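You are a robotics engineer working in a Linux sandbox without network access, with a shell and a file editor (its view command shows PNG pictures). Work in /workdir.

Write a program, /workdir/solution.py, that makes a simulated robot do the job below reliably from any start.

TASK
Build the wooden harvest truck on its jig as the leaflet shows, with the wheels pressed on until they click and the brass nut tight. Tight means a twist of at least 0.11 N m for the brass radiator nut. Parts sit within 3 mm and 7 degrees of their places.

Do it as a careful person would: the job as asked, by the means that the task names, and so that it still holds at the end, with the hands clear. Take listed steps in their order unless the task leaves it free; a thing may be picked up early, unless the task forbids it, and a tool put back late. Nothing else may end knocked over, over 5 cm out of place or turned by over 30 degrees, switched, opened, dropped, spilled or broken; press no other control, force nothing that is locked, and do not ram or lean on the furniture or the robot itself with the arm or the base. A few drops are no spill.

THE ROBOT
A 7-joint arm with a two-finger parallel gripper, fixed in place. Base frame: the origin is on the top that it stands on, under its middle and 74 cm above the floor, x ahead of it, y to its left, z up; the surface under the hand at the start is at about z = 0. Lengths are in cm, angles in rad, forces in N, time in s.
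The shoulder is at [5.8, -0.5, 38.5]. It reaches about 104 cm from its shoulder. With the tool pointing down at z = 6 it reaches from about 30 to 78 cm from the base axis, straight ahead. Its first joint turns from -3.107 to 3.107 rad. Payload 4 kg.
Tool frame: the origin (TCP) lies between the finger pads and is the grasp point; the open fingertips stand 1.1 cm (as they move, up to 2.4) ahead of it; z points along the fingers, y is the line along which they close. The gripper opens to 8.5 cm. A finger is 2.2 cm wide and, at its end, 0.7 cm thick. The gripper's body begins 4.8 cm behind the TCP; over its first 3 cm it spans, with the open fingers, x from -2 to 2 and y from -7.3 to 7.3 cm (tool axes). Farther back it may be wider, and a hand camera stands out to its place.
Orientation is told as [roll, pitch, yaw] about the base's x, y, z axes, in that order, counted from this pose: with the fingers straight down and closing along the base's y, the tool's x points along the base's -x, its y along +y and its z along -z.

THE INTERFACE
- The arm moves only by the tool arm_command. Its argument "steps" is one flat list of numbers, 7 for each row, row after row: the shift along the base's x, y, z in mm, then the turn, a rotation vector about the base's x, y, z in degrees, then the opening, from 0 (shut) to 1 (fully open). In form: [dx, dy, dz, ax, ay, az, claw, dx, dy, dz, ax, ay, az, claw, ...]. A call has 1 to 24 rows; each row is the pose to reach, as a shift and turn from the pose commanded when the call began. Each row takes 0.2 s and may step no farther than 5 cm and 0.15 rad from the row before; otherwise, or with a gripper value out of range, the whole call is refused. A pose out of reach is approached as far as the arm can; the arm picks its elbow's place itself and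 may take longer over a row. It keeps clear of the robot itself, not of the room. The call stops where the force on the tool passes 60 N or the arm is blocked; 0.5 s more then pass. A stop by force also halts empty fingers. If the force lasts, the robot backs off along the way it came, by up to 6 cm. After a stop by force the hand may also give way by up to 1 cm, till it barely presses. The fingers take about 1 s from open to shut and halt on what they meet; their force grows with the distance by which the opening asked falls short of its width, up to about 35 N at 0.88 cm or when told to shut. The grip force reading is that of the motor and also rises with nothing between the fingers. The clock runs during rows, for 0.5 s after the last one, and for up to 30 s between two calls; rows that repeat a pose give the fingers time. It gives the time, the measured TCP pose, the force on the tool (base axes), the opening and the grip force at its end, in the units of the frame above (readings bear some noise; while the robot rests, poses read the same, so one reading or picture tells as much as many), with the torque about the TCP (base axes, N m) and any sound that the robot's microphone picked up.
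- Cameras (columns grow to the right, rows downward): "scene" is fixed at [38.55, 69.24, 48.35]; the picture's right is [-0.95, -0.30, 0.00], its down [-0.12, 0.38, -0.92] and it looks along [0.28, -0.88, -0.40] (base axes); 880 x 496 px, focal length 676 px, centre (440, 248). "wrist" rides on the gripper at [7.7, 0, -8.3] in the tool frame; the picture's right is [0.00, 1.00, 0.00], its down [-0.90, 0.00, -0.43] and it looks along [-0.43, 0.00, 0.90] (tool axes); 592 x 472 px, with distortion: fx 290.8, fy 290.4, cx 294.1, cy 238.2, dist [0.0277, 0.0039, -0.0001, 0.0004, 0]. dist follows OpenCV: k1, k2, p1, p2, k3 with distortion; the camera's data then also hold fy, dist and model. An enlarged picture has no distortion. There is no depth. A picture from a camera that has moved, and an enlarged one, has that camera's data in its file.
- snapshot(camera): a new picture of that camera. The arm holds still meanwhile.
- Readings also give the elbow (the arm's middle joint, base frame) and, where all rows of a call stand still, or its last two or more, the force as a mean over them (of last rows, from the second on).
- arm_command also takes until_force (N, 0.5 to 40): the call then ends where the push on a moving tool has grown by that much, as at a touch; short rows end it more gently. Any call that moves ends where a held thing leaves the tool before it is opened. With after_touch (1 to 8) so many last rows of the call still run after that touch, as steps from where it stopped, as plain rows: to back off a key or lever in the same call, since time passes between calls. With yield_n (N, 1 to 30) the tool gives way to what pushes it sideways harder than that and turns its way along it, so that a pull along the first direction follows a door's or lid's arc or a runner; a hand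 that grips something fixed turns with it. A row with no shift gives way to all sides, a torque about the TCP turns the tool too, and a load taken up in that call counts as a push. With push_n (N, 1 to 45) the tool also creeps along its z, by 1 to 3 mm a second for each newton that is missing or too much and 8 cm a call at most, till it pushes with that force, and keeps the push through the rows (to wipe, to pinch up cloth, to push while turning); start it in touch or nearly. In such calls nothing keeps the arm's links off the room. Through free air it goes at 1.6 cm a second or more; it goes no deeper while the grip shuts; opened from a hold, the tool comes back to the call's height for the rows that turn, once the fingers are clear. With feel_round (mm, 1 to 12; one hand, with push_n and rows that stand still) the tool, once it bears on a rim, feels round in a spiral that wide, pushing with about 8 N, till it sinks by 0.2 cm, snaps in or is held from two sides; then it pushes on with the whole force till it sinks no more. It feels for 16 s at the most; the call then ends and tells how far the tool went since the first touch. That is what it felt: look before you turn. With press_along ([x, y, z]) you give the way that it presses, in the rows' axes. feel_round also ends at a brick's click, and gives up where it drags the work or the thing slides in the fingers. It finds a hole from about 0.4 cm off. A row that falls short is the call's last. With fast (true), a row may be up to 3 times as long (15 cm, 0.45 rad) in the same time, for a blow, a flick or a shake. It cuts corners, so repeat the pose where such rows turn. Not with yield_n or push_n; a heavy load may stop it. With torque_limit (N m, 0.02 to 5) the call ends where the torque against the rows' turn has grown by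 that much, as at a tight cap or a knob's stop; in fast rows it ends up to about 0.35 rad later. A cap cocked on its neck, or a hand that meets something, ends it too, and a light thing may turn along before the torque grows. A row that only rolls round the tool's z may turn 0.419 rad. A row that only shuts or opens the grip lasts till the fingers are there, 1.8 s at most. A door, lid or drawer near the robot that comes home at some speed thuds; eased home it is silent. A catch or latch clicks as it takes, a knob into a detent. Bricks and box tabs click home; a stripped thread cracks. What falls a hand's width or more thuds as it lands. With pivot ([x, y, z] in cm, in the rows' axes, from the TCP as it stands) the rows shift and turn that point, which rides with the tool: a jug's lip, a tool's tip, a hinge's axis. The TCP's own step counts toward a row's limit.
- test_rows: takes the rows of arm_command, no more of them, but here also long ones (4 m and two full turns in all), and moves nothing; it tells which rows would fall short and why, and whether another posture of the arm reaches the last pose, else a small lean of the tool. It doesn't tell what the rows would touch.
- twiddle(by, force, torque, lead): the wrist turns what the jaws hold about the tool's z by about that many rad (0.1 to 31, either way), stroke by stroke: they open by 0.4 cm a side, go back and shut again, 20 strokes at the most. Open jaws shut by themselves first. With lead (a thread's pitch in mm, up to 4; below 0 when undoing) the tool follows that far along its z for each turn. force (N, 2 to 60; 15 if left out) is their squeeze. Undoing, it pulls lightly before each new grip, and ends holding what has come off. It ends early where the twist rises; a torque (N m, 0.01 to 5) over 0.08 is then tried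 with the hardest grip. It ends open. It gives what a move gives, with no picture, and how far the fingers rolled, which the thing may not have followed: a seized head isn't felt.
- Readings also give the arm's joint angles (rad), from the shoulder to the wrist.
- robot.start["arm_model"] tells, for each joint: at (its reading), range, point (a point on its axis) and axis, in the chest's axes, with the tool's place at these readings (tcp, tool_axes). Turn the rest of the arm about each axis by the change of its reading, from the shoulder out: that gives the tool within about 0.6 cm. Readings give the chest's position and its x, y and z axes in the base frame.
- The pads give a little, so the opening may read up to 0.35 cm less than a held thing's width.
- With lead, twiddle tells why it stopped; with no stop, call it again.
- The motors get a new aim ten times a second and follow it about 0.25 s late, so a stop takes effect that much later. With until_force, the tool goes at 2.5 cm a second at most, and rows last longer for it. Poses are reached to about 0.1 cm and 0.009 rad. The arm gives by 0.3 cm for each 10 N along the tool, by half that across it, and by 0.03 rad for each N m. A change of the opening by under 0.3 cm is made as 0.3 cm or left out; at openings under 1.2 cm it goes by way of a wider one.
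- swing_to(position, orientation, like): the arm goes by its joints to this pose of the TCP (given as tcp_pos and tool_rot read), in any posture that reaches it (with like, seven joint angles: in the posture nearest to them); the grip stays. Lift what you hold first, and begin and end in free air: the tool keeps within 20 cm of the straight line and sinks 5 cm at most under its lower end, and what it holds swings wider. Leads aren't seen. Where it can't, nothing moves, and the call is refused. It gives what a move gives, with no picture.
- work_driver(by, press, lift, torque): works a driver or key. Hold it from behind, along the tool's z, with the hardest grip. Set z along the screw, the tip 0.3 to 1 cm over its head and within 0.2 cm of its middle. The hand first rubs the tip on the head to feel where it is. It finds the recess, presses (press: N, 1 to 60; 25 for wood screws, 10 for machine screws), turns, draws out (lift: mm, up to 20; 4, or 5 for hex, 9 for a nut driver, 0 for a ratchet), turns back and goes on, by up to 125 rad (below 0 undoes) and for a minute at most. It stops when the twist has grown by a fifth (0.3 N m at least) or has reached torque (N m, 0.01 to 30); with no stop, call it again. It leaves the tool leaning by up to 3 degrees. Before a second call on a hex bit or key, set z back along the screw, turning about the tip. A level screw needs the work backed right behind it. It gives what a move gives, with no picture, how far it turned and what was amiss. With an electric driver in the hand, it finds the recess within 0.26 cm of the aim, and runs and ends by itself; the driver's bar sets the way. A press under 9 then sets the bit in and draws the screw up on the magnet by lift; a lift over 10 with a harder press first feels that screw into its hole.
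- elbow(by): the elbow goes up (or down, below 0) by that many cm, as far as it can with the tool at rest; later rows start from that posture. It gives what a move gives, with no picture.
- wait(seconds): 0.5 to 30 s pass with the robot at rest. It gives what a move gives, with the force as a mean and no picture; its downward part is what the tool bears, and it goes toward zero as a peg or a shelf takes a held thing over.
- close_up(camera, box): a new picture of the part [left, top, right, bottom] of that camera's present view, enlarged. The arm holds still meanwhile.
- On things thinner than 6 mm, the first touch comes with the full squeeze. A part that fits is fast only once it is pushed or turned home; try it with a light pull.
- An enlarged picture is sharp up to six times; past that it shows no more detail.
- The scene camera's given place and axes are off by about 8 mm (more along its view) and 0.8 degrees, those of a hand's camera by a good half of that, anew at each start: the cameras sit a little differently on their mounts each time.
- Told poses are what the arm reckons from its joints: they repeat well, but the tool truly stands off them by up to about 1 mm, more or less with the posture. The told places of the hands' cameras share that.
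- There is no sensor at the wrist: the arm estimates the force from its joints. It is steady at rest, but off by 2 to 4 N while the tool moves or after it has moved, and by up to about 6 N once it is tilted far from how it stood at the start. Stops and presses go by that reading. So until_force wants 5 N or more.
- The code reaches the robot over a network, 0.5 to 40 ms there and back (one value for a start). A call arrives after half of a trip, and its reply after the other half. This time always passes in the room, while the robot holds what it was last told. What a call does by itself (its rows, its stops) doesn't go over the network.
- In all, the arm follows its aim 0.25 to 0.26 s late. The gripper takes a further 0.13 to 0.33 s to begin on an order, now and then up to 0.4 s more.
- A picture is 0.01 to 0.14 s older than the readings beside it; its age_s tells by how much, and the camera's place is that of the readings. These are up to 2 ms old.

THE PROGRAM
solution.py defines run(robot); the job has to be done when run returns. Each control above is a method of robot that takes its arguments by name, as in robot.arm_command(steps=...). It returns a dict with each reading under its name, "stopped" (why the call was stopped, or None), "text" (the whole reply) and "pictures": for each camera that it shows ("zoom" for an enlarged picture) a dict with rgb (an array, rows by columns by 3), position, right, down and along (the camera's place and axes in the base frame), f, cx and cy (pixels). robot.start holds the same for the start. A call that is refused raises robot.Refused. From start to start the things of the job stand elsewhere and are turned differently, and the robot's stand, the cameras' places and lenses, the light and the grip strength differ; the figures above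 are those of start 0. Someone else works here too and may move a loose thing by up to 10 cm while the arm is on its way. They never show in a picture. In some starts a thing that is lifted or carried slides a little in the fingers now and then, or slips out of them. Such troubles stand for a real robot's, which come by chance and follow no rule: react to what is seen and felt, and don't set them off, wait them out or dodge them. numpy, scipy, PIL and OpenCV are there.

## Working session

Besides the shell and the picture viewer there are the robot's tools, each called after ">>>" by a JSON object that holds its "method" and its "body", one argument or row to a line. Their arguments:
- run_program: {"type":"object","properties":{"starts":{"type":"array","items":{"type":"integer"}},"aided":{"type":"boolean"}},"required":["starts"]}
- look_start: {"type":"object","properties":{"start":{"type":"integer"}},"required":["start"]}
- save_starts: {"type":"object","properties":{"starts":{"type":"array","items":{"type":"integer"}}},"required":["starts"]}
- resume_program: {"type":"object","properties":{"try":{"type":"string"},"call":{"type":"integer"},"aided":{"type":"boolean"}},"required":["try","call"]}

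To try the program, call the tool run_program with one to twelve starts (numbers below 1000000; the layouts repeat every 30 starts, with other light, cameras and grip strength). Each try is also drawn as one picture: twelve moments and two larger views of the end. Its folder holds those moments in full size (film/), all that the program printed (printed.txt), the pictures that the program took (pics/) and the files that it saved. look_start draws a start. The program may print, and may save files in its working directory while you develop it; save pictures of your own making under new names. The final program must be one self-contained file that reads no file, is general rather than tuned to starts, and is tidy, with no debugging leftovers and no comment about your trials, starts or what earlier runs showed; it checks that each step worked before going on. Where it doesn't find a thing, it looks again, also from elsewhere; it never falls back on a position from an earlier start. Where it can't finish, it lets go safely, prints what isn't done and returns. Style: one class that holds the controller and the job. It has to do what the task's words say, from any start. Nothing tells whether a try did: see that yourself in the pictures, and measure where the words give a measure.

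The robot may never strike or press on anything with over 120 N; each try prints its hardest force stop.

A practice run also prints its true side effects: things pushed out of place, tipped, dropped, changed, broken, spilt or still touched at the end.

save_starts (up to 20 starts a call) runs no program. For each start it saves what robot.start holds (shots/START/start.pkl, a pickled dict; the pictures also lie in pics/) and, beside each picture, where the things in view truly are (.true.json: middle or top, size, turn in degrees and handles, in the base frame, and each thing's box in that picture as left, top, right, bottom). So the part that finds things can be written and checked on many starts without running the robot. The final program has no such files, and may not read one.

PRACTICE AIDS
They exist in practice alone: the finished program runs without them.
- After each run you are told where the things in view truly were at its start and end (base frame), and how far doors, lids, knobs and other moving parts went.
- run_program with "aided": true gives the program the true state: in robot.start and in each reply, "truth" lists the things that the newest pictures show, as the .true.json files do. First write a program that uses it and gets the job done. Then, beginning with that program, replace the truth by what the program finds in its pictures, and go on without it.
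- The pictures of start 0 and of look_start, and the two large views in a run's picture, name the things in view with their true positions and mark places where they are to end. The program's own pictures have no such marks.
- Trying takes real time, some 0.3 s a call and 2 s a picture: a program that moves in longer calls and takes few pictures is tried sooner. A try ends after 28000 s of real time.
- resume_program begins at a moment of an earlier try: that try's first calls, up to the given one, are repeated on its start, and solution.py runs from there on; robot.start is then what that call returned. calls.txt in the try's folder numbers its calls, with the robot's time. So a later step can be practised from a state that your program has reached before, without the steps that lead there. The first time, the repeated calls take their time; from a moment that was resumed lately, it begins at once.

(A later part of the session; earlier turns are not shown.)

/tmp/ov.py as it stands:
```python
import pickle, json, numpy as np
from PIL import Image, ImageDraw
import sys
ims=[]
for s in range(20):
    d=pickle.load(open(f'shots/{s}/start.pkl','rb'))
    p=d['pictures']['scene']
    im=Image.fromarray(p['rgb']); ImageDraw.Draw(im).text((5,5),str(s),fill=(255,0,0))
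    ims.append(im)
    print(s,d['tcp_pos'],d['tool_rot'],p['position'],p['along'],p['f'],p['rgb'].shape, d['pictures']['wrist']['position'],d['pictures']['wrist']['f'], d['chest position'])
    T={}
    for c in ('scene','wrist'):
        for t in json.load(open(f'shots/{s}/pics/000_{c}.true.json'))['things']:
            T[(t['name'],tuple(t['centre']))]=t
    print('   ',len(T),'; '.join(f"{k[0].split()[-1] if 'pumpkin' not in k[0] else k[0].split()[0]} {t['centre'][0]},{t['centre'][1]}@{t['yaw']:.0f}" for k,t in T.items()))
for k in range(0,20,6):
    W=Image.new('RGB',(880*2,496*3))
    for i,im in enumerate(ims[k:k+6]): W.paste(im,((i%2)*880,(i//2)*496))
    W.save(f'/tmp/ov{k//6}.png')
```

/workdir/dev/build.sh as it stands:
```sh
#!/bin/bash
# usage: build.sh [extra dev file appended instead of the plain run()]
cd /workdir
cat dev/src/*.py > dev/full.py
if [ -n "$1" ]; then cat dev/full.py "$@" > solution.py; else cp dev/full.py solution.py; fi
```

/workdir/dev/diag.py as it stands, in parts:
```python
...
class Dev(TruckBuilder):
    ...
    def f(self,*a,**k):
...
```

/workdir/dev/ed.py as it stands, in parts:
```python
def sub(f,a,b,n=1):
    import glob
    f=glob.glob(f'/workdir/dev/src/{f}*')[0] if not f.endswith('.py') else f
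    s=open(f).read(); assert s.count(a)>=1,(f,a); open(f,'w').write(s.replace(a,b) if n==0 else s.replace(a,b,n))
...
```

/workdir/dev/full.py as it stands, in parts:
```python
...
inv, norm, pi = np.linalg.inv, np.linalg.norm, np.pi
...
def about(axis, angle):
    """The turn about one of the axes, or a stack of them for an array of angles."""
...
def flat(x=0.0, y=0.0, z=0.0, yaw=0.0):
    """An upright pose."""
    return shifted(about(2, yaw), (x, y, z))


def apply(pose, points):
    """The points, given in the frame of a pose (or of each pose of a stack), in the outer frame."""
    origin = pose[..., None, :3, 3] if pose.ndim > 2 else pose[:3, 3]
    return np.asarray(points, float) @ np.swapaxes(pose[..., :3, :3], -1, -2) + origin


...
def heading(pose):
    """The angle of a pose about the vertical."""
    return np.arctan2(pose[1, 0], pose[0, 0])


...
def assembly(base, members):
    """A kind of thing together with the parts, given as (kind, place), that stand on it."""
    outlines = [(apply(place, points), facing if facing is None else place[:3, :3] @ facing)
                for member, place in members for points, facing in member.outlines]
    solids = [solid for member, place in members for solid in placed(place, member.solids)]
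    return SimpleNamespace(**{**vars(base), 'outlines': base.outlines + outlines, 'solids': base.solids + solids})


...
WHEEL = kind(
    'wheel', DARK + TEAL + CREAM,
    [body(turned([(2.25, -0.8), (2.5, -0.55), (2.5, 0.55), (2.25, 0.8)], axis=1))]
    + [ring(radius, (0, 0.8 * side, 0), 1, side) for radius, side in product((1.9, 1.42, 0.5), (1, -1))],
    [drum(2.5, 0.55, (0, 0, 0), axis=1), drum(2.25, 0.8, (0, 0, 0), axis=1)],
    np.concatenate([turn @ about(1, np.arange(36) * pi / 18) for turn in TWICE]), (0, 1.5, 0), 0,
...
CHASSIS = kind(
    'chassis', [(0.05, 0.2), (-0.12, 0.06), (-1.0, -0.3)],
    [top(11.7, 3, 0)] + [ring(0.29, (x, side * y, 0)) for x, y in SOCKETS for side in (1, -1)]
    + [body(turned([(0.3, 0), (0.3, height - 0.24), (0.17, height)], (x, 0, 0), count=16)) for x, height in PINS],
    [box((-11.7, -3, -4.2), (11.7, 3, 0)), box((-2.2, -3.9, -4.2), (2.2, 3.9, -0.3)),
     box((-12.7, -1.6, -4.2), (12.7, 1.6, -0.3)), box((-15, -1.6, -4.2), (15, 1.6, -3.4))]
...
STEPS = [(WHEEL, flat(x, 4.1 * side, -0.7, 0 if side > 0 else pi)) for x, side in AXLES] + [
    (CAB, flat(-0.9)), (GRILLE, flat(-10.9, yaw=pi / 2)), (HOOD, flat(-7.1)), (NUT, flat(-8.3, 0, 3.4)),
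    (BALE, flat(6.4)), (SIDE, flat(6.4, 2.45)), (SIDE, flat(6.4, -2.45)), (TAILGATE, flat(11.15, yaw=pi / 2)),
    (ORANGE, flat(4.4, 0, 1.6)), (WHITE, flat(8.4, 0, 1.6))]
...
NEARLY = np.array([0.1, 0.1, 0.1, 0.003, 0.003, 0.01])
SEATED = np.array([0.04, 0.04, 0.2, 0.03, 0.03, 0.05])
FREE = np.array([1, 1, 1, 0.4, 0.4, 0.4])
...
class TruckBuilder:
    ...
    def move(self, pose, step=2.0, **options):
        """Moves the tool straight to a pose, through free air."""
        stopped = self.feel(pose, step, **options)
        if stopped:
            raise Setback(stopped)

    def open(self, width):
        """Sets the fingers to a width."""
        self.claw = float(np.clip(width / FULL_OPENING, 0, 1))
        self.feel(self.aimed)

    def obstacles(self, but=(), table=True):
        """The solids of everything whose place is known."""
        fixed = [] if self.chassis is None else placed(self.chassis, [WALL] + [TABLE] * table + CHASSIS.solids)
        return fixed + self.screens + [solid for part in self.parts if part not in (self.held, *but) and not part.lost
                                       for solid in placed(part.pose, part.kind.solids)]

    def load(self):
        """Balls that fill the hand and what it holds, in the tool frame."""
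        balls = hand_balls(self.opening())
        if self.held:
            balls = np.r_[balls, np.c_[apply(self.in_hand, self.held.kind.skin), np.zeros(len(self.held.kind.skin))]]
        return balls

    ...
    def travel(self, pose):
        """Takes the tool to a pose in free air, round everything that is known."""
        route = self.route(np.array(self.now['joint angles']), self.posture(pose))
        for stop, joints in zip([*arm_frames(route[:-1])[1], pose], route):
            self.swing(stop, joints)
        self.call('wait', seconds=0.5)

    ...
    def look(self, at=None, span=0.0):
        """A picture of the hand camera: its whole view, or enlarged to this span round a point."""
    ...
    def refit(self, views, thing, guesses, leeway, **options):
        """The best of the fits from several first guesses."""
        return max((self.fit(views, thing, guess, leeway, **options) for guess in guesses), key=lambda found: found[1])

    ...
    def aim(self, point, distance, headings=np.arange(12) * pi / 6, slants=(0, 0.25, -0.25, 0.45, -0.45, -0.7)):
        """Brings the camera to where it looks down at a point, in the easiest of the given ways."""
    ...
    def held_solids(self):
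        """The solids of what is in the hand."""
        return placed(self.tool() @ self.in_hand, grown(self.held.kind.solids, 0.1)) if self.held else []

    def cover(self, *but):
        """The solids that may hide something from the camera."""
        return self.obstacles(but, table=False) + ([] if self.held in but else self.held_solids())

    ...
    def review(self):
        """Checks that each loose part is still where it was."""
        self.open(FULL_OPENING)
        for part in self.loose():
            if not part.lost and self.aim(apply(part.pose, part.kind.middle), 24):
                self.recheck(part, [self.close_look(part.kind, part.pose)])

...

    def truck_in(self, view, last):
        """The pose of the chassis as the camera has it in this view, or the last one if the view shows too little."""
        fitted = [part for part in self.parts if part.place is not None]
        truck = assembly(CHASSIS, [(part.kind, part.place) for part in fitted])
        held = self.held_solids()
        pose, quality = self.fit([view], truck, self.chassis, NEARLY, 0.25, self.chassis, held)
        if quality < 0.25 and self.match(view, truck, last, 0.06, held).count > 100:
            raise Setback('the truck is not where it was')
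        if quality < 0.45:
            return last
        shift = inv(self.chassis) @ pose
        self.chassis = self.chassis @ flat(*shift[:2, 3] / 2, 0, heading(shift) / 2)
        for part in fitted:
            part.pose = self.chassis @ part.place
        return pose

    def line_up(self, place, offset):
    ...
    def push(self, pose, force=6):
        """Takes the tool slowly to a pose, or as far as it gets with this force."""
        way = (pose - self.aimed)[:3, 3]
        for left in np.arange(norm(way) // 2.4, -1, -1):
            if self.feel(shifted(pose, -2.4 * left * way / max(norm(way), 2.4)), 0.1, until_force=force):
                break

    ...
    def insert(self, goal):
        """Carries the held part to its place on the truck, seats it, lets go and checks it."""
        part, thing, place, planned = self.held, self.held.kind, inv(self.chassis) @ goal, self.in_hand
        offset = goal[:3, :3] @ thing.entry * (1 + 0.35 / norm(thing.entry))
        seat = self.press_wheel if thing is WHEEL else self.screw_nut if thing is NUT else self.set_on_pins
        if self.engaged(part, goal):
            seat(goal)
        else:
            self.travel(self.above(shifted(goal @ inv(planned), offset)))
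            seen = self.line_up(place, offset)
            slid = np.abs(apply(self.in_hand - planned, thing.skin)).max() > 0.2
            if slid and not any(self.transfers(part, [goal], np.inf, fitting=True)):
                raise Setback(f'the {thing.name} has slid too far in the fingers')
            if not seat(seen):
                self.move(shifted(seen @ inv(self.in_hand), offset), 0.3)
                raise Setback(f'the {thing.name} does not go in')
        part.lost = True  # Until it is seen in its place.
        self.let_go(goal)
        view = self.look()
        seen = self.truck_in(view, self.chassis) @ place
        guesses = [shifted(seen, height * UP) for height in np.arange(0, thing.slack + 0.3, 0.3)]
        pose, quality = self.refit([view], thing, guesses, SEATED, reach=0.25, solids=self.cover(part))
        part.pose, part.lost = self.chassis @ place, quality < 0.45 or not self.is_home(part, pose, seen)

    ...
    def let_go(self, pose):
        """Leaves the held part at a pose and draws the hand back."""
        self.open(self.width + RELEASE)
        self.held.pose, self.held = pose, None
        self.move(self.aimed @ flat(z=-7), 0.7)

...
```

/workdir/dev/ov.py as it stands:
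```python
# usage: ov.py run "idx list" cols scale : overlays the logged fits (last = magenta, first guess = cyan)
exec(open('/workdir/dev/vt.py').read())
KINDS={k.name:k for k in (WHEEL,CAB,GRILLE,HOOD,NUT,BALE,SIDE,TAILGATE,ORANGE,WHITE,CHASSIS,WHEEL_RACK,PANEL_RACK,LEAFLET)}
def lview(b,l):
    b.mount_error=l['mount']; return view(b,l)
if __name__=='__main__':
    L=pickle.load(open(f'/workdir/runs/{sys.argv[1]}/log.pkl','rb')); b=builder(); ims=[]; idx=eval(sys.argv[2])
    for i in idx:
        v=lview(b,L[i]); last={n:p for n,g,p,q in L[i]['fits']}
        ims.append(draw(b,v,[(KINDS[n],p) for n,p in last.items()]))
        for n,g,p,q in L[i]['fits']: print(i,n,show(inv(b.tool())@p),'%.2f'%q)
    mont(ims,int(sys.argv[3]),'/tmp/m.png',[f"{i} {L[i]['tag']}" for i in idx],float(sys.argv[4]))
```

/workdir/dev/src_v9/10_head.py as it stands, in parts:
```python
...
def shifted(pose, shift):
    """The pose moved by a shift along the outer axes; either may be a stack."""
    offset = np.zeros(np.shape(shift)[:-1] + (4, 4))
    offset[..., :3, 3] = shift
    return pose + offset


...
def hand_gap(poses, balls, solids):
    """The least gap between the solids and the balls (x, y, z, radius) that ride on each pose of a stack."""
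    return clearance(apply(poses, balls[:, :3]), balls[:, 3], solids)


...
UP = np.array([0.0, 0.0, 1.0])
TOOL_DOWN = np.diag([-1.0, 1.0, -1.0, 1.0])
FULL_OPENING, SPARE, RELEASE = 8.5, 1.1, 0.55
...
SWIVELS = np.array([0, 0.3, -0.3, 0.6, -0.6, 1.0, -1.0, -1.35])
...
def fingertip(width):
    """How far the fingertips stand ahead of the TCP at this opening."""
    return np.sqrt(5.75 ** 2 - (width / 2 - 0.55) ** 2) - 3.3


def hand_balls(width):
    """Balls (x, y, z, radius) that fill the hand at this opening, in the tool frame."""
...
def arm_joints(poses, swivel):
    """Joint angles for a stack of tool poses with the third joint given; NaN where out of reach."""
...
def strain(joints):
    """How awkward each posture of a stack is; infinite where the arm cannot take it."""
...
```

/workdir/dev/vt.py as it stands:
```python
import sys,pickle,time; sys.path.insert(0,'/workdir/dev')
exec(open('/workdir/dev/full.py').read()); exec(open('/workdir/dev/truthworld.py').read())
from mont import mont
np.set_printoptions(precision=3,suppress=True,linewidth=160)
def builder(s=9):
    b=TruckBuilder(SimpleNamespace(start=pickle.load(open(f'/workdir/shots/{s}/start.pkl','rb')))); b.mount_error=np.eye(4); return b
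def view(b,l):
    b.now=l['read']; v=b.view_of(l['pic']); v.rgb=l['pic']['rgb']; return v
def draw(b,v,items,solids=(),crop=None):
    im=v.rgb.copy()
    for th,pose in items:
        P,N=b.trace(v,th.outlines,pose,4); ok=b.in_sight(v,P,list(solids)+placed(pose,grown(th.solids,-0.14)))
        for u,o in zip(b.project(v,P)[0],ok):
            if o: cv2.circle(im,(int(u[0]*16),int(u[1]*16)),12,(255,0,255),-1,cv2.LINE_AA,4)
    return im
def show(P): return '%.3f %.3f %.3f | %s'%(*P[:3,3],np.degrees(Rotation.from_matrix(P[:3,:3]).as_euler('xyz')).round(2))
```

```bash
cd /workdir && cat dev/src/50_plan.py | sed -n 1,230p
```

```text
    # Choosing grips.

    def mishaps(self, tools):
        """A cost for each tool pose of a stack at which moves have failed; after the second one it is given up."""
        count = np.zeros(len(tools))
        for pose in self.failed:
            count += (np.abs(tools - pose)[:, :3] * [4, 4, 4, 0.7]).max((1, 2)) < 1
        return np.where(count > 1, np.inf, 1.5 * count)

    def table_slack(self, part):
        """From how high a part may be let go over the table; higher for one that has slid up between the fingers."""
        if part is not self.held:
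            return TABLE_SLACK
        balls = self.load()
        heights = apply(self.tool(), balls[:, :3])[:, 2] - balls[:, 3]
        return np.clip(heights[-len(part.kind.skin):].min() - heights.min() + 0.15, TABLE_SLACK, 1.2)

    def rate(self, part, pose, grips, wanted, taking=False, fitting=False):
        """The cost of each wanted grip for taking a part from a pose or leaving it there.

        A part that looks the same in several ways round is rated in the best one, which is given too.
        """
        thing, (holds, widths, costs) = part.kind, grips
        ways = pose @ thing.symmetries
        slants, rolls = (ways[:, 2, :3] @ holds[:, :3, axis].T for axis in (2, 1))
        live = wanted & (slants < -0.4) & (np.abs(rolls) < 0.7)
        if thing is WHEEL:
            live[np.arange(len(ways)) % 3 > 0] &= costs < MAKESHIFT
        if fitting and thing is NUT:
            live &= (slants < -0.997) & (norm(holds[:, :2, 3], axis=1) < 0.2)
        cost = 1.5 * np.arccos(np.clip(-slants, -1, 1)) + 5 * np.maximum(slants + 0.65, 0) + np.abs(rolls)
        cost[~live] = np.inf
        if taking or (fitting and self.engaged(part, pose)):
            slack = 0
        else:
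            slack = thing.slack if fitting else self.table_slack(part)
        lift = 1.3 * fitting * pose[:3, :3] @ thing.entry
        others = self.obstacles([part])
        own = placed(shifted(pose, slack * UP), thing.solids)
        least = 0.1 if grips is thing.grips else -0.05
        for width in np.unique(widths[live.any(0)]):
            way, hold = np.nonzero(live & (widths == width))
            tools = shifted(ways[way] @ holds[hold], slack * UP)
            carried = [tools, shifted(tools, lift), shifted(tools, lift + 3 * UP)]
            empty = [tools @ flat(z=-back) for back in (0, 2, 4, 7)]
            shut, opened = hand_balls(width), hand_balls(min(width + (SPARE if taking else RELEASE), FULL_OPENING))
            extra = self.mishaps(tools)
            for stack, balls, solids in ((carried, shut, others), (empty, opened, others + own)):
                for poses in stack:
                    good = np.isfinite(extra)
                    gap = hand_gap(poses[good], balls, solids)
                    extra[good] += np.where(gap > least, 0.5 * np.maximum(0.3 - gap, 0), np.inf)
            good = np.isfinite(extra)
            strains = [strain(arm_joints(poses[good, None], SWIVELS)) for poses in (tools, carried[-1], empty[-1])]
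            extra[good] += sum(strains).min(1) / 3
            good = np.isfinite(extra)
            for poses, spot in ((empty[-1], pose), (carried[-1], shifted(pose, lift + 3 * UP)), (empty[1], pose)):
                extra[good] += 0.4 * self.blind_spots(thing, spot, poses[good], others)
            cost[way, hold] += extra
        return cost.min(0), ways[cost.argmin(0)]

    @staticmethod
    def blind_spots(thing, pose, tools, solids):
        """How many of three points of a thing the solids hide from the camera, for each tool pose of a stack."""
        points = apply(pose, thing.middle + np.outer([0, 0.4, -0.4], thing.size * [1, 0, 0.5]))
        return sum(hidden(point, (tools @ CAMERA)[:, :3, 3], grown(solids, -0.2)) for point in points if len(tools))

    @staticmethod
    def misses(thing, pose, goal):
        """How far each point of a part is from where it is at a goal, in the goal's axes."""
        misses = apply(pose - goal @ thing.symmetries, thing.skin) @ goal[:3, :3]
        return misses[np.abs(misses).max((1, 2)).argmin()]

    def engaged(self, part, goal):
        """Whether a part is on the pins of a goal, if not all the way."""
        pose, depth = self.tool() @ self.in_hand if part is self.held else part.pose, norm(part.kind.entry)
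        miss, way = self.misses(part.kind, pose, goal), part.kind.entry / depth
        return norm(np.cross(miss, way), axis=1).max() < 0.7 and np.abs(miss @ way).mean() < depth - 0.3

    def in_the_way(self, thing, goal):
        """The loose parts that a thing would touch on its last stretch to a goal."""
        entry, points = goal[:3, :3] @ thing.entry, apply(goal, np.r_[thing.skin, [thing.middle]])
        points = np.concatenate([points + 1.3 * share * entry for share in (0, 0.5, 1)])
        return [other for other in self.loose() if other is not self.held and not other.lost
                and clearance(points[None], np.zeros(len(points)), placed(other.pose, other.kind.solids))[0] < 0.7]

    def transfers(self, part, goals, limit, fitting=False):
        """For each goal the best single grip, of a cost below the limit, that takes a part there; or None."""
        if part is self.held:
            grips = inv(self.in_hand)[None], np.array([self.width]), np.zeros(1)
            take_cost, starts = np.zeros(1), [part.pose]
        else:
            grips = part.kind.grips
            take_cost, starts = self.rate(part, part.pose, grips, grips[2] < limit, taking=True)
        for goal in goals:
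            cost, ends = self.rate(part, goal, grips, np.isfinite(take_cost), fitting=fitting)
            cost += take_cost + grips[2]
            k = cost.argmin()
            plan = SimpleNamespace(part=part, cost=cost[k], width=grips[1][k], take=starts[k] @ grips[0][k],
                                   goal=ends[k], fitting=fitting)
            yield plan if np.isfinite(plan.cost) else None

    def handiness(self, part, spots):
        """How handy each spot of the table is for a part, and whether the part has room there.

        A handy spot is well within reach, and away from other things and from the edge.
        """
        solids = self.obstacles([part], table=False) + placed(self.chassis, KEEP_CLEAR)
        gap = sum(clearance(spots[:, None] + UP, np.array([radius]), solids) for radius in (3, 6))
        return gap - np.abs(norm(spots[:, :2] - SHOULDER[:2], axis=1) - 46) / 8, gap > part.kind.size.max() - 6

    def free_spots(self, part):
        """The handiest places on the table where a part can be put down and taken up again."""
        spots = apply(self.chassis, list(product(np.arange(-39, 40, 3), np.arange(-15, 22, 3), [-DECK_HEIGHT])))
        worth, free = self.handiness(part, spots)
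        worth -= norm(spots - part.pose[:3, 3], axis=1) / 30
        for _ in range(4):
            if free.any():
                spot = spots[free][worth[free].argmax()]
                free &= norm(spots - spot, axis=1) >= 8
                yield spot

    def drag_plan(self, part):
        """The best way to drag a part that no grip reaches to a handier spot, under the shut fingertips; or None."""
        thing, others, balls = part.kind, self.obstacles([part]), hand_balls(0)
        points = apply(part.pose, np.r_[thing.skin, [thing.middle]])
        paths = about(2, np.arange(24) * pi / 12)[:, None, :3, 0] * np.arange(7)[:, None]
        shifts, best = paths.reshape(-1, 3), None
        gaps = clearance(points + shifts[:, None], np.zeros(len(points)), others).reshape(24, 7)
        worth = self.handiness(part, points[-1] * [1, 1, 0] + shifts)[0].reshape(24, 7)
        gains = np.where(np.minimum.accumulate(gaps, 1) > gaps[0, 0] - 0.2, worth - worth[0, 0], 0)
        for *lean, yaw, x, y, z in np.random.default_rng(0).uniform(-1, 1, (1200, 6)) * [0.7, 0.7, pi, 0.4, 0.4, 0.4]:
            tool = frame(turn=(*lean, 0)) @ about(2, yaw) @ TOOL_DOWN
            tips = apply(tool, balls[:, :3])
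            tool = shifted(tool, apply(part.pose, thing.middle + thing.size * (x, y, z)) - tips[tips[:, 2].argmin()])
            tools = shifted(tool, np.outer(np.arange(50, -10, -1) / 10, UP))
            tool = tools[(hand_gap(tools, balls, placed(part.pose, thing.solids)) < 0.05).argmax()]
            if hand_gap(tool[None], balls, others)[0] > 0.05:
                tools = shifted(tool, shifts)
                cost = strain(arm_joints(tools[:, None], SWIVELS)).min(1)
                cost[hand_gap(tools, balls, others) <= 0.05] = np.inf
                cost = np.maximum.accumulate(cost.reshape(24, 7), 1) + np.where(gains > 0.5, -gains, np.inf)
                cost += norm(lean) + 3 * norm((x, y, z)) + self.mishaps(tool[None])[0]
                if cost.min() < (best.cost if best else np.inf):
                    best = SimpleNamespace(part=part, cost=cost.min(), take=tool, by=shifts[cost.argmin()],
                                           goal=None, fitting=False)
        return best

    @staticmethod
    def racked(thing, pose):
        """Whether a thing at a pose is a panel that stands upright on its rack."""
        return any(thing is panel and np.abs(pose[2] - slot[2]).max() < 0.2 for panel, slot in PANEL_SLOTS)

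    def detour(self, part, limit, goal=None):
        """The first of the fewest moves that take a part by way of free spots to a goal, if one is given; or None."""
        thing, stages = part.kind, []
        for spot, rest in product(self.free_spots(part), thing.rests[:1 if limit == MAKESHIFT else None]):
            if apply(rest, thing.outlines[0][0])[:, 2].min() < 0.25:
                repeats = (thing.symmetries[:, :3, :3] @ rest[2, :3] @ rest[2, :3] > 0.999).sum()
                stages += [flat(*spot, yaw) @ rest for yaw in np.arange(0, 2 * pi / repeats, pi / 4)]
        if goal is not None and part is self.held and self.racked(thing, part.pose):
            stages.append(part.pose)
        plans = list(self.transfers(part, stages, limit))
        firsts = np.array([plan.cost + apply(plan.goal, thing.middle)[2] / 2 if plan else np.inf for plan in plans])
        if np.isinf(firsts).all():
            return None
        if goal is None:
            return plans[firsts.argmin()]
        allowed = thing.grips[2] < limit
        onward = self.rate(part, goal, thing.grips, allowed, fitting=True)[0]
        for _ in range(3):
            takes = [self.rate(part, stage, thing.grips, np.isfinite(onward), taking=True)[0] for stage in stages]
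            values = (takes + onward + thing.grips[2]).min(1)
            if np.isfinite(firsts + values).any():
                return plans[(firsts + values).argmin()]
            onward = np.min([onward] + [self.rate(part, stages[k], thing.grips, allowed)[0] + values[k]
                                        for k in np.argsort(values)[:min(np.isfinite(values).sum(), 24)]], 0)
        return None

    def put_aside(self, part):
        """The best move that takes a part to a free spot or, failing that, a held one back; or None."""
        plan = self.detour(part, MAKESHIFT) or self.detour(part, np.inf)
        if plan:
            return plan
        return next(self.transfers(part, [part.pose], np.inf)) if part is self.held else self.drag_plan(part)

    def best_move(self, parts, goal):
        """The best move that takes one of the parts to a goal, or toward it; or None."""
        for limit in (MAKESHIFT, np.inf):
            plans = [plan for part in parts for plan in self.transfers(part, [goal], limit, fitting=True) if plan]
            if plans:
                return min(plans, key=lambda plan: plan.cost)
            for part in parts:
                plan = None if self.engaged(part, goal) else self.detour(part, limit, goal)
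                if plan:
                    return plan
        return None

    def make_room(self, parts, goal):
        """A move that brings the first of the parts within a grip: of a neighbour that hinders, or a drag; or None."""
        part, everything = parts[0], self.parts
        neighbours = [other for other in self.loose() if other not in parts and not other.lost]
        neighbours.sort(key=lambda other: min(norm((other.pose - pose)[:3, 3]) for pose in (goal, part.pose)))
        for count, neighbour in enumerate(neighbours[:3], 1):
            self.parts = [other for other in everything if other not in neighbours[:count]]
            helps = self.best_move([part], goal)
            self.parts = everything
            if helps:
                return self.put_aside(neighbour) or self.drag_plan(part)
        return None if self.engaged(part, goal) else self.drag_plan(part)

    def next_move(self, thing, goal):
        """The next move toward getting a part of a kind to a goal, which may be to clear the way; or None."""
        blocking = self.in_the_way(thing, goal)
        if self.held:
            plan = self.best_move([self.held], goal) if self.held.kind is thing and not blocking else None
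            return plan or self.put_aside(self.held)
        parts = [part for part in blocking if part.kind is thing][:1]
        parts = parts or [part for part in self.loose() if part.kind is thing and not part.lost]
        for other in blocking:
            if other not in parts:
                return self.put_aside(other)
        return self.best_move(parts, goal) or self.make_room(parts, goal)
```

```bash
cd /workdir && cat > dev/ride_test.py <<'E'
exec(open('/workdir/dev/ov.py').read().split("if __name__")[0])
import glob
from multiprocessing import Pool
def one(r):
    b=builder(); rows=[]
    try: L=pickle.load(open(r+'/log.pkl','rb'))
    except Exception as e: return []
    for i,l in enumerate(L):
        names=[f[0] for f in l['fits']]
        if not(l['tag'].startswith('insert wheel') and l['held'] is None and 'chassis' in names): continue
        v=lview(b,l); C=l['chassis']
        truck=assembly(CHASSIS,[(KINDS[n],pl) for n,p,pl,lo in l['state'] if pl is not None])
        wheel=[f[2] for f in l['fits'] if f[0]=='wheel']
        guesses=[C@flat(x)@about(1,0.003*x)@flat(-x) for x in (0,-11.7,11.7)]
        pose,q=b.refit([v],truck,guesses,np.array([0.1,0.1,0.3,0.02,0.03,0.02]),reach=0.4,axes=C)
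        rise=apply(inv(C)@pose,list(product((-10.3,10.3),(-3,3),[0])))[:,2]
        rows.append((rise.max(),q,[f[3] for f in l['fits'] if f[0]=='chassis'][0],r.split('/')[-1],i,str(rise.round(2))))
    return rows
if __name__=='__main__':
    rows=sum(Pool(4).map(one,sorted(glob.glob('/workdir/runs/03[12]_*')+glob.glob('/workdir/runs/04[0478]_*'))),[])
    rows.sort(reverse=True); print(len(rows),'min q',sorted(x[1] for x in rows)[:5])
    for x in rows[:14]: print('%.2f q %.2f (level %.2f) %s %d %s'%x)
E
python dev/ride_test.py
```

```text
236 min q [np.float64(0.8243590762185369), np.float64(0.828538185283436), np.float64(0.8515740843194733), np.float64(0.8634051314944), np.float64(0.8659909490506549)]
0.72 q 0.90 (level 0.51) 048_start105 52 [0.72 0.72 0.1  0.1 ]
0.16 q 0.93 (level 0.95) 048_start97 28 [0.07 0.07 0.16 0.16]
0.15 q 0.97 (level 0.97) 032_start43 51 [ 0.12  0.15 -0.04 -0.01]
0.14 q 0.96 (level 0.96) 047_start74 67 [ 0.1   0.14 -0.    0.05]
0.14 q 0.87 (level 0.87) 048_start106 52 [0.12 0.14 0.02 0.05]
0.13 q 0.91 (level 0.90) 032_start35 49 [0.13 0.1  0.07 0.05]
0.11 q 0.96 (level 0.94) 044_start66 55 [ 0.07  0.11 -0.02  0.02]
0.11 q 0.93 (level 0.92) 032_start37 27 [-0.02 -0.01  0.1   0.11]
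0.11 q 0.95 (level 0.95) 032_start33 53 [0.08 0.11 0.01 0.04]
0.10 q 0.95 (level 0.96) 040_start36 57 [0.08 0.1  0.03 0.05]
0.10 q 0.92 (level 0.91) 031_start6 32 [ 0.04  0.1  -0.06  0.  ]
0.10 q 0.90 (level 0.90) 032_start35 57 [ 0.08  0.1  -0.01  0.01]
0.09 q 0.92 (level 0.92) 031_start5 55 [ 0.09  0.08  0.01 -0.  ]
0.09 q 0.83 (level 0.81) 040_start60 33 [0.09 0.08 0.04 0.03]
```

```bash
cd /workdir && cp -r dev/src dev/src_v10 && python - <<'E'
exec(open('/workdir/dev/ed.py').read())
sub('20','''SEATED = np.array(''','''TILTED = np.array([0.1, 0.1, 0.3, 0.02, 0.03, 0.02])
SEATED = np.array(''')
sub('60','''    def truck_in(self, view, last):
        """The pose of the chassis as the camera has it in this view, or the last one if the view shows too little."""
        fitted = [part for part in self.parts if part.place is not None]
        truck = assembly(CHASSIS, [(part.kind, part.place) for part in fitted])
        held = self.held_solids()
''','''    def fitted(self):
        """The parts that are on the truck."""
        return [part for part in self.parts if part.place is not None]

    def truck(self):
        """The chassis with the parts that are on it, as one thing."""
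        return assembly(CHASSIS, [(part.kind, part.place) for part in self.fitted()])

    def truck_in(self, view, last):
        """The pose of the chassis as the camera has it in this view, or the last one if the view shows too little."""
        truck, held = self.truck(), self.held_solids()
''')
sub('60','''        for part in fitted:
            part.pose = self.chassis @ part.place
        return pose
''','''        for part in self.fitted():
            part.pose = self.chassis @ part.place
        return pose

    def settle(self):
        """Presses the deck down with the shut fingertips for as long as the chassis has ridden up in its jig."""
        guesses = [self.chassis @ flat(x) @ about(1, 0.003 * x) @ flat(-x) for x in (0, -11.7, 11.7)]
        for force in (8, 12, 16):
            pose, quality = self.refit([self.look()], self.truck(), guesses, TILTED, axes=self.chassis)
            corners = apply(inv(self.chassis) @ pose, list(product((-10.3, 10.3), (-3, 3), [0])))
            x, _, rise = corners[corners[:, 2].argmax()]
            tools = self.chassis @ flat(x, 0, fingertip(0) + 0.4) @ about(2, np.arange(12) * pi / 6) @ TOOL_DOWN
            cost = strain(arm_joints(tools[:, None], SWIVELS)).min(1)
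            cost[hand_gap(tools, hand_balls(0), self.obstacles()) < 0.1] = np.inf
            if quality < 0.6 or rise < 0.3 or np.isinf(cost.min()):
                return
            tool, viewpoint = tools[cost.argmin()], self.aimed
            self.open(0)
            self.travel(shifted(tool, 7 * UP))
            self.move(shifted(tool, (rise + 0.3) * UP), 1.0, until_force=8)
            self.push(shifted(tool, -0.6 * UP), force)
            self.move(shifted(tool, 7 * UP), 1.0)
            self.travel(viewpoint)
            self.open(FULL_OPENING)
''')
sub('60','''        self.let_go(goal)
        view = self.look()
''','''        self.let_go(goal)
        if thing is WHEEL:
            self.settle()
        view = self.look()
''')
sub('47','''        """Checks that each loose part is still where it was."""
        self.open(FULL_OPENING)
''','''        """Checks that the chassis is down in its jig and that each loose part is still where it was."""
        self.open(FULL_OPENING)
        if self.aim(self.chassis[:3, 3], 24, slants=(0.45, 0.25, 0.7)):
            self.settle()
''')
E
cat > dev/resume.txt <<'E'
048_start105 160
d.loud=True
place=STEPS[0][1]; part=d.held; part.fast=True; part.lost=True
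d.let_go(d.chassis@place)
d.settle()
print([(t['centre'],t['yaw'],t['tilt']) for t in d.robot.snapshot(camera='scene').get('truth',[]) if 'chassis' in t['name']])
view=d.look(); seen=d.truck_in(view,d.chassis)@place
print(d.refit([view],WHEEL,[seen],SEATED,reach=0.25,solids=d.cover(part))[1])
d.review()
E
bash dev/build.sh dev/diag.py dev/resume.py; awk 'length>120 {print FILENAME":"FNR}' dev/src/*.py; grep -n "def fingertip" -A4 dev/src/10_head.py;  grep -n "def hand_gap" -A8 dev/src/10_head.py; grep -n "def hand_balls" -A22 dev/src/10_head.py
```

```text
167:def fingertip(width):
168-    """How far the fingertips stand ahead of the TCP at this opening."""
169-    return np.sqrt(5.75 ** 2 - (width / 2 - 0.55) ** 2) - 3.3
170-
171-
123:def hand_gap(poses, balls, solids):
124-    """The least gap between the solids and the balls (x, y, z, radius) that ride on each pose of a stack."""
125-    return clearance(apply(poses, balls[:, :3]), balls[:, 3], solids)
126-
127-
128-def hidden(eye, points, solids):
129-    """Which of the points lie behind one of the solids, seen from the eye."""
130-    covered = np.zeros(len(points), bool)
131-    for pose, half in solids:
172:def hand_balls(width):
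173-    """Balls (x, y, z, radius) that fill the hand at this opening, in the tool frame."""
174-    tip, inner = fingertip(width), width / 2
175-    pad = [(x, inner + y, tip - z, 0.1) for x, y, z in product((-1, 0, 1), (0.1, 0.65), (0.1, 0.9, 1.8, 2.7, 3.65))]
176-    back = [(x, inner + 0.95, tip - z, 0.5) for x, z in product((-0.4, 0.4), (1.1, 2.0, 3.0))]
177-    swing = np.array([inner - 0.55, tip + 3.3])
178-    links = [(x, 1.32 + share * swing[0], -7.7 + share * swing[1], 0.65)
179-             for x, share in product((-1.35, 0, 1.35), (0.4, 0.7, 1.0))]
180-    outer = [(0, inner + 1.7, tip - 4.2, 1.1), (0, inner + 2, tip - 6.2, 1.3), (0, 5.3, -7.5, 2)]
181-    finger = np.array(pad + back + links + outer)
182-    palm = [(x, y, -6, 1.2) for x, y in product((-1, 1), (-1.2, 1.2))]
183-    body = [(0, 0, -10.5, 4.3), (0, 0, -15, 5.1), (0, 0, -20, 5.1), (0, 0, -25, 5.3), (0, 0, -HAND, 6.5),
184-            (-4.8, -1, -8.9, 2), (-4.8, 1, -8.9, 2), (-4.8, 0, -11.5, 2.4), (8.3, 0, -9.8, 2.9),
185-            (6.3, -3, -15.5, 3), (6.3, 0, -15.5, 3), (6.3, 3, -15.5, 3)]
186-    return np.concatenate([finger, finger * [1, -1, 1, 1], palm, body])
187-
188-
189-def hand_solids(width):
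190-    """What of the hand may block its camera's view at this opening, in the tool frame."""
191-    tip, inner = fingertip(width), width / 2
192-    link = flat(0, 1.32, -7.7) @ about(0, -np.arctan2(inner - 0.55, tip + 3.3))
193-    finger = [box((-1.2, inner - 0.04, tip - 3.9), (1.2, inner + 0.9, tip + 0.1)),
194-              box((-1.4, inner + 0.5, tip - 5), (1.4, inner + 1.7, tip - 0.2))]
```

>>> {"method": "resume_program", "body": {
  "try": "048_start105",
  "call": 160,
  "aided": true
}}

```text
start 105: the program ran to its end; ended at 482 s after 99 calls; force stops 0; side effects: none; picture: runs/052_start105/film.png
truly, at the start (base frame, cm): teal truck hood middle [46.0, -4.4, 1.7], turned -90.0 degrees; teal truck cab middle [31.7, -15.8, 3.3], turned 58.0 degrees; slatted truck side middle [61.2, 36.5, 2.7], turned 48.0 degrees; slatted truck side middle [58.4, 39.1, 2.7], turned 48.0 degrees; cream truck tailgate middle [64.0, 34.0, 2.6], turned 138.0 degrees; silver truck grille middle [66.8, 31.4, 2.9], turned 138.0 degrees; little hay bale middle [74.1, 25.5, 0.8], turned 164.0 degrees; orange wooden pumpkin middle [85.7, 32.4, 2.0], turned -91.0 degrees; white wooden pumpkin middle [75.3, 47.8, 2.0], turned 121.0 degrees; wooden truck wheel middle [37.1, -1.5, 3.3], turned 46.0 degrees; wooden truck wheel middle [34.2, 1.3, 3.3], turned 46.0 degrees; wooden truck wheel middle [31.4, 4.0, 3.3], turned 46.0 degrees; wooden truck wheel middle [28.5, 6.8, 3.3], turned 46.0 degrees; brass radiator nut middle [14.6, 17.9, 0.9], turned 131.0 degrees; truck leaflet middle [32.2, 39.5, 13.3], turned 42.0 degrees; wooden truck chassis middle [49.4, 16.9, 5.6], turned 45.0 degrees
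truly, at the end (base frame, cm): teal truck hood middle [46.0, -4.4, 1.7], turned -90.0 degrees; teal truck cab middle [31.7, -15.8, 3.3], turned 58.0 degrees; slatted truck side middle [61.2, 36.5, 2.7], turned 48.0 degrees; slatted truck side middle [58.4, 39.1, 2.7], turned 48.0 degrees; cream truck tailgate middle [64.0, 34.0, 2.6], turned 138.0 degrees; silver truck grille middle [66.8, 31.4, 2.9], turned 138.0 degrees; little hay bale middle [74.1, 25.5, 0.8], turned 164.0 degrees; orange wooden pumpkin middle [85.7, 32.4, 2.0], turned -91.0 degrees; white wooden pumpkin middle [75.3, 47.8, 2.0], turned 121.0 degrees; wooden truck wheel middle [41.3, 14.5, 4.2], turned -134.0 degrees; wooden truck wheel middle [51.3, 24.7, 3.7], turned -134.0 degrees; wooden truck wheel middle [47.3, 8.8, 4.2], turned 46.0 degrees; wooden truck wheel middle [57.2, 18.9, 3.7], turned 46.0 degrees; brass radiator nut middle [14.6, 17.9, 0.9], turned 131.0 degrees; rail holder middle [62.6, 35.3, 0.9], turned 48.0 degrees; wooden truck chassis middle [49.4, 16.9, 6.0], turned 46.0 degrees
[([49.4, 16.9, 6.0], 46.0, 2)]
1.0000000000000002
```

```bash
cd /workdir && head -40 runs/052_start105/diag.txt | cut -c1-190
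```

```text
[153 270]     arm_command [57.5  18.59  3.94] F [ 1.3 -1.2 -1.8] op 5.56  | 
[154 273]     arm_command [58.24 17.85 10.88] F [ 1.9 -0.5 -1.8] op 5.56  | 
[155 273]   fit 0 chassis [-0.07  0.    0.  ] [-0.   3.8  1.1] q 0.92
[156 275]     arm_command [58.26 17.85 10.88] F [ 2.6 -0.4 -1.8] op 0.0  | 
[157 280]     swing_to [42.16  9.67 13.99] F [ 1.7 -1.3 -0.6] op 0.0  | 
[158 281]     wait [42.17  9.67 13.99] F [ 1.7 -1.3 -0.6] op 0.0  | 
[159 284]     arm_command [42.18  9.7   8.03] F [ 2.4 -1.9  0.6] op 0.0  | 
[160 287]     arm_command [42.17  9.69  7.41] F [ 1.7 -2.   0.9] op 0.0 stopped in row 11: the force on the tool changed by as much as was ask | 
[161 289]     arm_command [42.12  9.7  13.98] F [ 1.8 -0.1 -4.7] op 0.0  | 
[162 294]     swing_to [58.25 17.84 10.92] F [ 1.6 -1.9 -1.5] op 0.0  | 
[163 296]     wait [58.24 17.83 10.93] F [ 1.5 -2.  -1.6] op 0.0  | 
[164 298]     arm_command [58.23 17.83 10.92] F [ 1.6 -2.  -1.5] op 8.53  | 
[165 298]   fit 1 chassis [-0.07  0.02 -0.01] [-0.1  3.9  1.1] q 0.92
[166 300]     arm_command [58.23 17.84 10.92] F [ 1.6 -1.9 -1.5] op 0.0  | 
[167 306]     swing_to [42.16  9.66 14.06] F [2.2 0.4 0.6] op 0.0  | 
[168 307]     wait [42.17  9.66 14.04] F [2.1 0.5 0.6] op 0.0  | 
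[169 310]     arm_command [42.19  9.67  8.04] F [ 2.3 -0.8 -0.8] op 0.0  | 
[170 313]     arm_command [42.18  9.69  7.41] F [0.2 1.2 1.5] op 0.0 stopped in row 13: the force on the tool changed by as much as was ask | 
[171 315]     arm_command [42.17  9.6  14.  ] F [ 2.  -0.6 -2.4] op 0.0  | 
[172 320]     swing_to [58.21 17.82 10.9 ] F [ 0.8  0.4 -1.8] op 0.0  | 
[173 321]     wait [58.22 17.81 10.93] F [ 0.8  0.4 -1.8] op 0.0  | 
[174 323]     arm_command [58.22 17.81 10.93] F [ 0.8  0.4 -1.8] op 8.53  | 
[175 323]   fit 2 chassis [-0.08 -0.   -0.01] [-0.1  3.9  1.2] q 0.93
[176 325]     arm_command [58.21 17.82 10.92] F [ 0.8  0.4 -1.9] op 0.0  | 
[177 331]     swing_to [42.2   9.66 14.03] F [ 3.3 -0.5 -1.9] op 0.0  | 
[178 332]     wait [42.2   9.65 14.03] F [ 3.3 -0.5 -1.9] op 0.0  | 
[179 335]     arm_command [42.13  9.67  8.04] F [ 1.9  1.1 -1.1] op 0.0  | 
[180 338]     arm_command [42.2   9.69  7.41] F [ 1.7 -0.2  1.2] op 0.0 stopped in row 15: the force on the tool changed by as much as was ask | 
[181 340]     arm_command [42.12  9.67 13.98] F [ 1.5 -3.2 -3.8] op 0.0  | 
[182 346]     swing_to [58.22 17.84 10.92] F [ 1.  -2.5 -0.8] op 0.0  | 
[183 347]     wait [58.22 17.84 10.94] F [ 1.  -2.5 -0.8] op 0.0  | 
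[184 349]     arm_command [58.21 17.84 10.93] F [ 1.  -2.5 -0.8] op 8.53  | 
[185 349]   fit 3 chassis [-0.09  0.06  0.19] [0.  0.1 0.5] q 0.49
[185 349]   fit 3 wheel [-0.02 -0.06  0.02] [-0.1  0.2 -0.7] q 1.00
[185 349] review 
[189 352]   fit 4 chassis [ 0.02  0.03 -0.03] [0.2 3.9 0.9] q 0.89
[194 367]     arm_command [42.17  9.61  7.42] F [0.9 0.7 0.8] op 0.0 stopped in row 11: the force on the tool changed by as much as was ask | 
[199 378]   fit 5 chassis [ 0.02  0.02 -0.03] [0.2 3.9 0.9] q 0.90
[204 394]     arm_command [42.16  9.64  7.38] F [ 1.5 -1.   2.4] op 0.0 stopped in row 14: the force on the tool changed by as much as was ask | 
[209 404]   fit 6 chassis [ 0.02  0.02 -0.02] [0.2 3.9 0.9] q 0.90
```

```bash
cd /workdir && awk '/===== grille/{p=1} /===== hood/{p=0} p' runs/048_start105/diag.txt | cut -c1-210; cat > dev/resume.txt <<'E'
048_start105 163
d.held=None; d.open(FULL_OPENING)
h=heading(d.chassis)
for x,yaws in ((-11,(0,1.2,-1.2)),(0,(1.57,-1.57)),(11,(pi,))):
    for yaw in yaws:
        spot=apply(d.chassis,(x,0,-1))
        for sl in ((1.0,0.85,0.7),):
            ok=d.aim(spot,20,h+yaw+np.array([0,0.2,-0.2]),sl)
            print(x,yaw,ok)
            if ok: d.look(spot,9)
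E
bash dev/build.sh dev/diag.py dev/resume.py
```

```text
[448 1064] ===== grille
[448 1064] grasp grille cost 0.1 w 0.8 tilt 0 from +z0 to FIT
[452 1070]   fit 142 grille [ 0.58  0.05 -0.01] [0.  0.  0.1] q 0.94
[454 1073]   fit 143 grille [ 0.01 -0.05 -0.  ] [-0.  -0.  -0.1] q 0.89
[459 1079]   inspect 144 grille [ 0.03  0.01 -0.01] [ 0.  -0.2 -0.1] 
[459 1079] insert grille up +z0 tilt 0
[463 1086]   inspect 145 grille [ 0.01 -0.   -0.  ] [-0.1 -0.   0.1] 
[464 1086]   fit 146 chassis [0.1  0.   0.18] [-0.   0.1 -0.3] q 0.48
[466 1089]   inspect 147 grille [ 0.01 -0.   -0.  ] [-0.  -0.1 -0.1] 
[467 1089]   fit 148 chassis [ 0.05 -0.07  0.35] [-0.1  0.2 -0.5] q 0.61
[468 1090] set_on_pins  home [41.85  9.22  4.59]
[469 1093]     arm_command [41.79  9.26  7.88] F [ 0.9 -0.6 -0.7] op 0.81  | 
[470 1093]   inspect 149 grille [-0. -0.  0.] [-0.  -0.1  0.1] 
[473 1097]   fit 150 chassis [-0.04  0.05  0.04] [ 0. -0. -0.] q 0.75
[473 1097]   fit 150 grille [-0.01 -0.01  0.4 ] [-0.5 -0.3  0.1] q 0.89
[473 1097]   MISS grille [0.02 0.03 0.12] True
```

>>> {"method": "resume_program", "body": {
  "try": "048_start105",
  "call": 163,
  "aided": true
}}

```text
start 105: the program ran to its end; ended at 312 s after 22 calls; force stops 0; side effects: none; picture: runs/053_start105/film.png
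truly, at the start (base frame, cm): teal truck hood middle [46.0, -4.4, 1.7], turned -90.0 degrees; teal truck cab middle [31.7, -15.8, 3.3], turned 58.0 degrees; slatted truck side middle [61.2, 36.5, 2.7], turned 48.0 degrees; slatted truck side middle [58.4, 39.1, 2.7], turned 48.0 degrees; cream truck tailgate middle [64.0, 34.0, 2.6], turned 138.0 degrees; silver truck grille middle [66.8, 31.4, 2.9], turned 138.0 degrees; little hay bale middle [74.1, 25.5, 0.8], turned 164.0 degrees; orange wooden pumpkin middle [85.7, 32.4, 2.0], turned -91.0 degrees; white wooden pumpkin middle [75.3, 47.8, 2.0], turned 121.0 degrees; wooden truck wheel middle [37.1, -1.5, 3.3], turned 46.0 degrees; wooden truck wheel middle [34.2, 1.3, 3.3], turned 46.0 degrees; wooden truck wheel middle [31.4, 4.0, 3.3], turned 46.0 degrees; wooden truck wheel middle [28.5, 6.8, 3.3], turned 46.0 degrees; brass radiator nut middle [14.6, 17.9, 0.9], turned 131.0 degrees; truck leaflet middle [32.2, 39.5, 13.3], turned 42.0 degrees; wooden truck chassis middle [49.4, 16.9, 5.6], turned 45.0 degrees
truly, at the end (base frame, cm): teal truck hood middle [46.0, -4.4, 1.7], turned -90.0 degrees; teal truck cab middle [31.7, -15.8, 3.3], turned 58.0 degrees; slatted truck side middle [61.2, 36.5, 2.7], turned 48.0 degrees; slatted truck side middle [58.4, 39.1, 2.7], turned 48.0 degrees; cream truck tailgate middle [64.0, 34.0, 2.6], turned 138.0 degrees; silver truck grille middle [66.8, 31.4, 2.9], turned 138.0 degrees; little hay bale middle [74.1, 25.5, 0.8], turned 164.0 degrees; orange wooden pumpkin middle [85.7, 32.4, 2.0], turned -91.0 degrees; white wooden pumpkin middle [75.3, 47.8, 2.0], turned 121.0 degrees; wooden truck wheel middle [41.3, 14.5, 4.2], turned -134.0 degrees; wooden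 truck wheel middle [51.2, 24.6, 3.7], turned -134.0 degrees; wooden truck wheel middle [47.2, 8.7, 4.2], turned 46.0 degrees; wooden truck wheel middle [57.1, 18.9, 3.7], turned 46.0 degrees; brass radiator nut middle [14.6, 17.9, 0.9], turned 131.0 degrees; rail holder middle [62.6, 35.3, 0.9], turned 48.0 degrees; wooden truck chassis middle [49.4, 16.9, 6.0], turned 46.0 degrees
-11 0 True
-11 1.2 True
-11 -1.2 True
0 1.57 True
0 -1.57 True
11 3.141592653589793 True
```

```bash
cd /workdir && python dev/ov.py 053_start105 "[0,1,2,3,4,5]" 3 1.0
```

```text
(no output)
```

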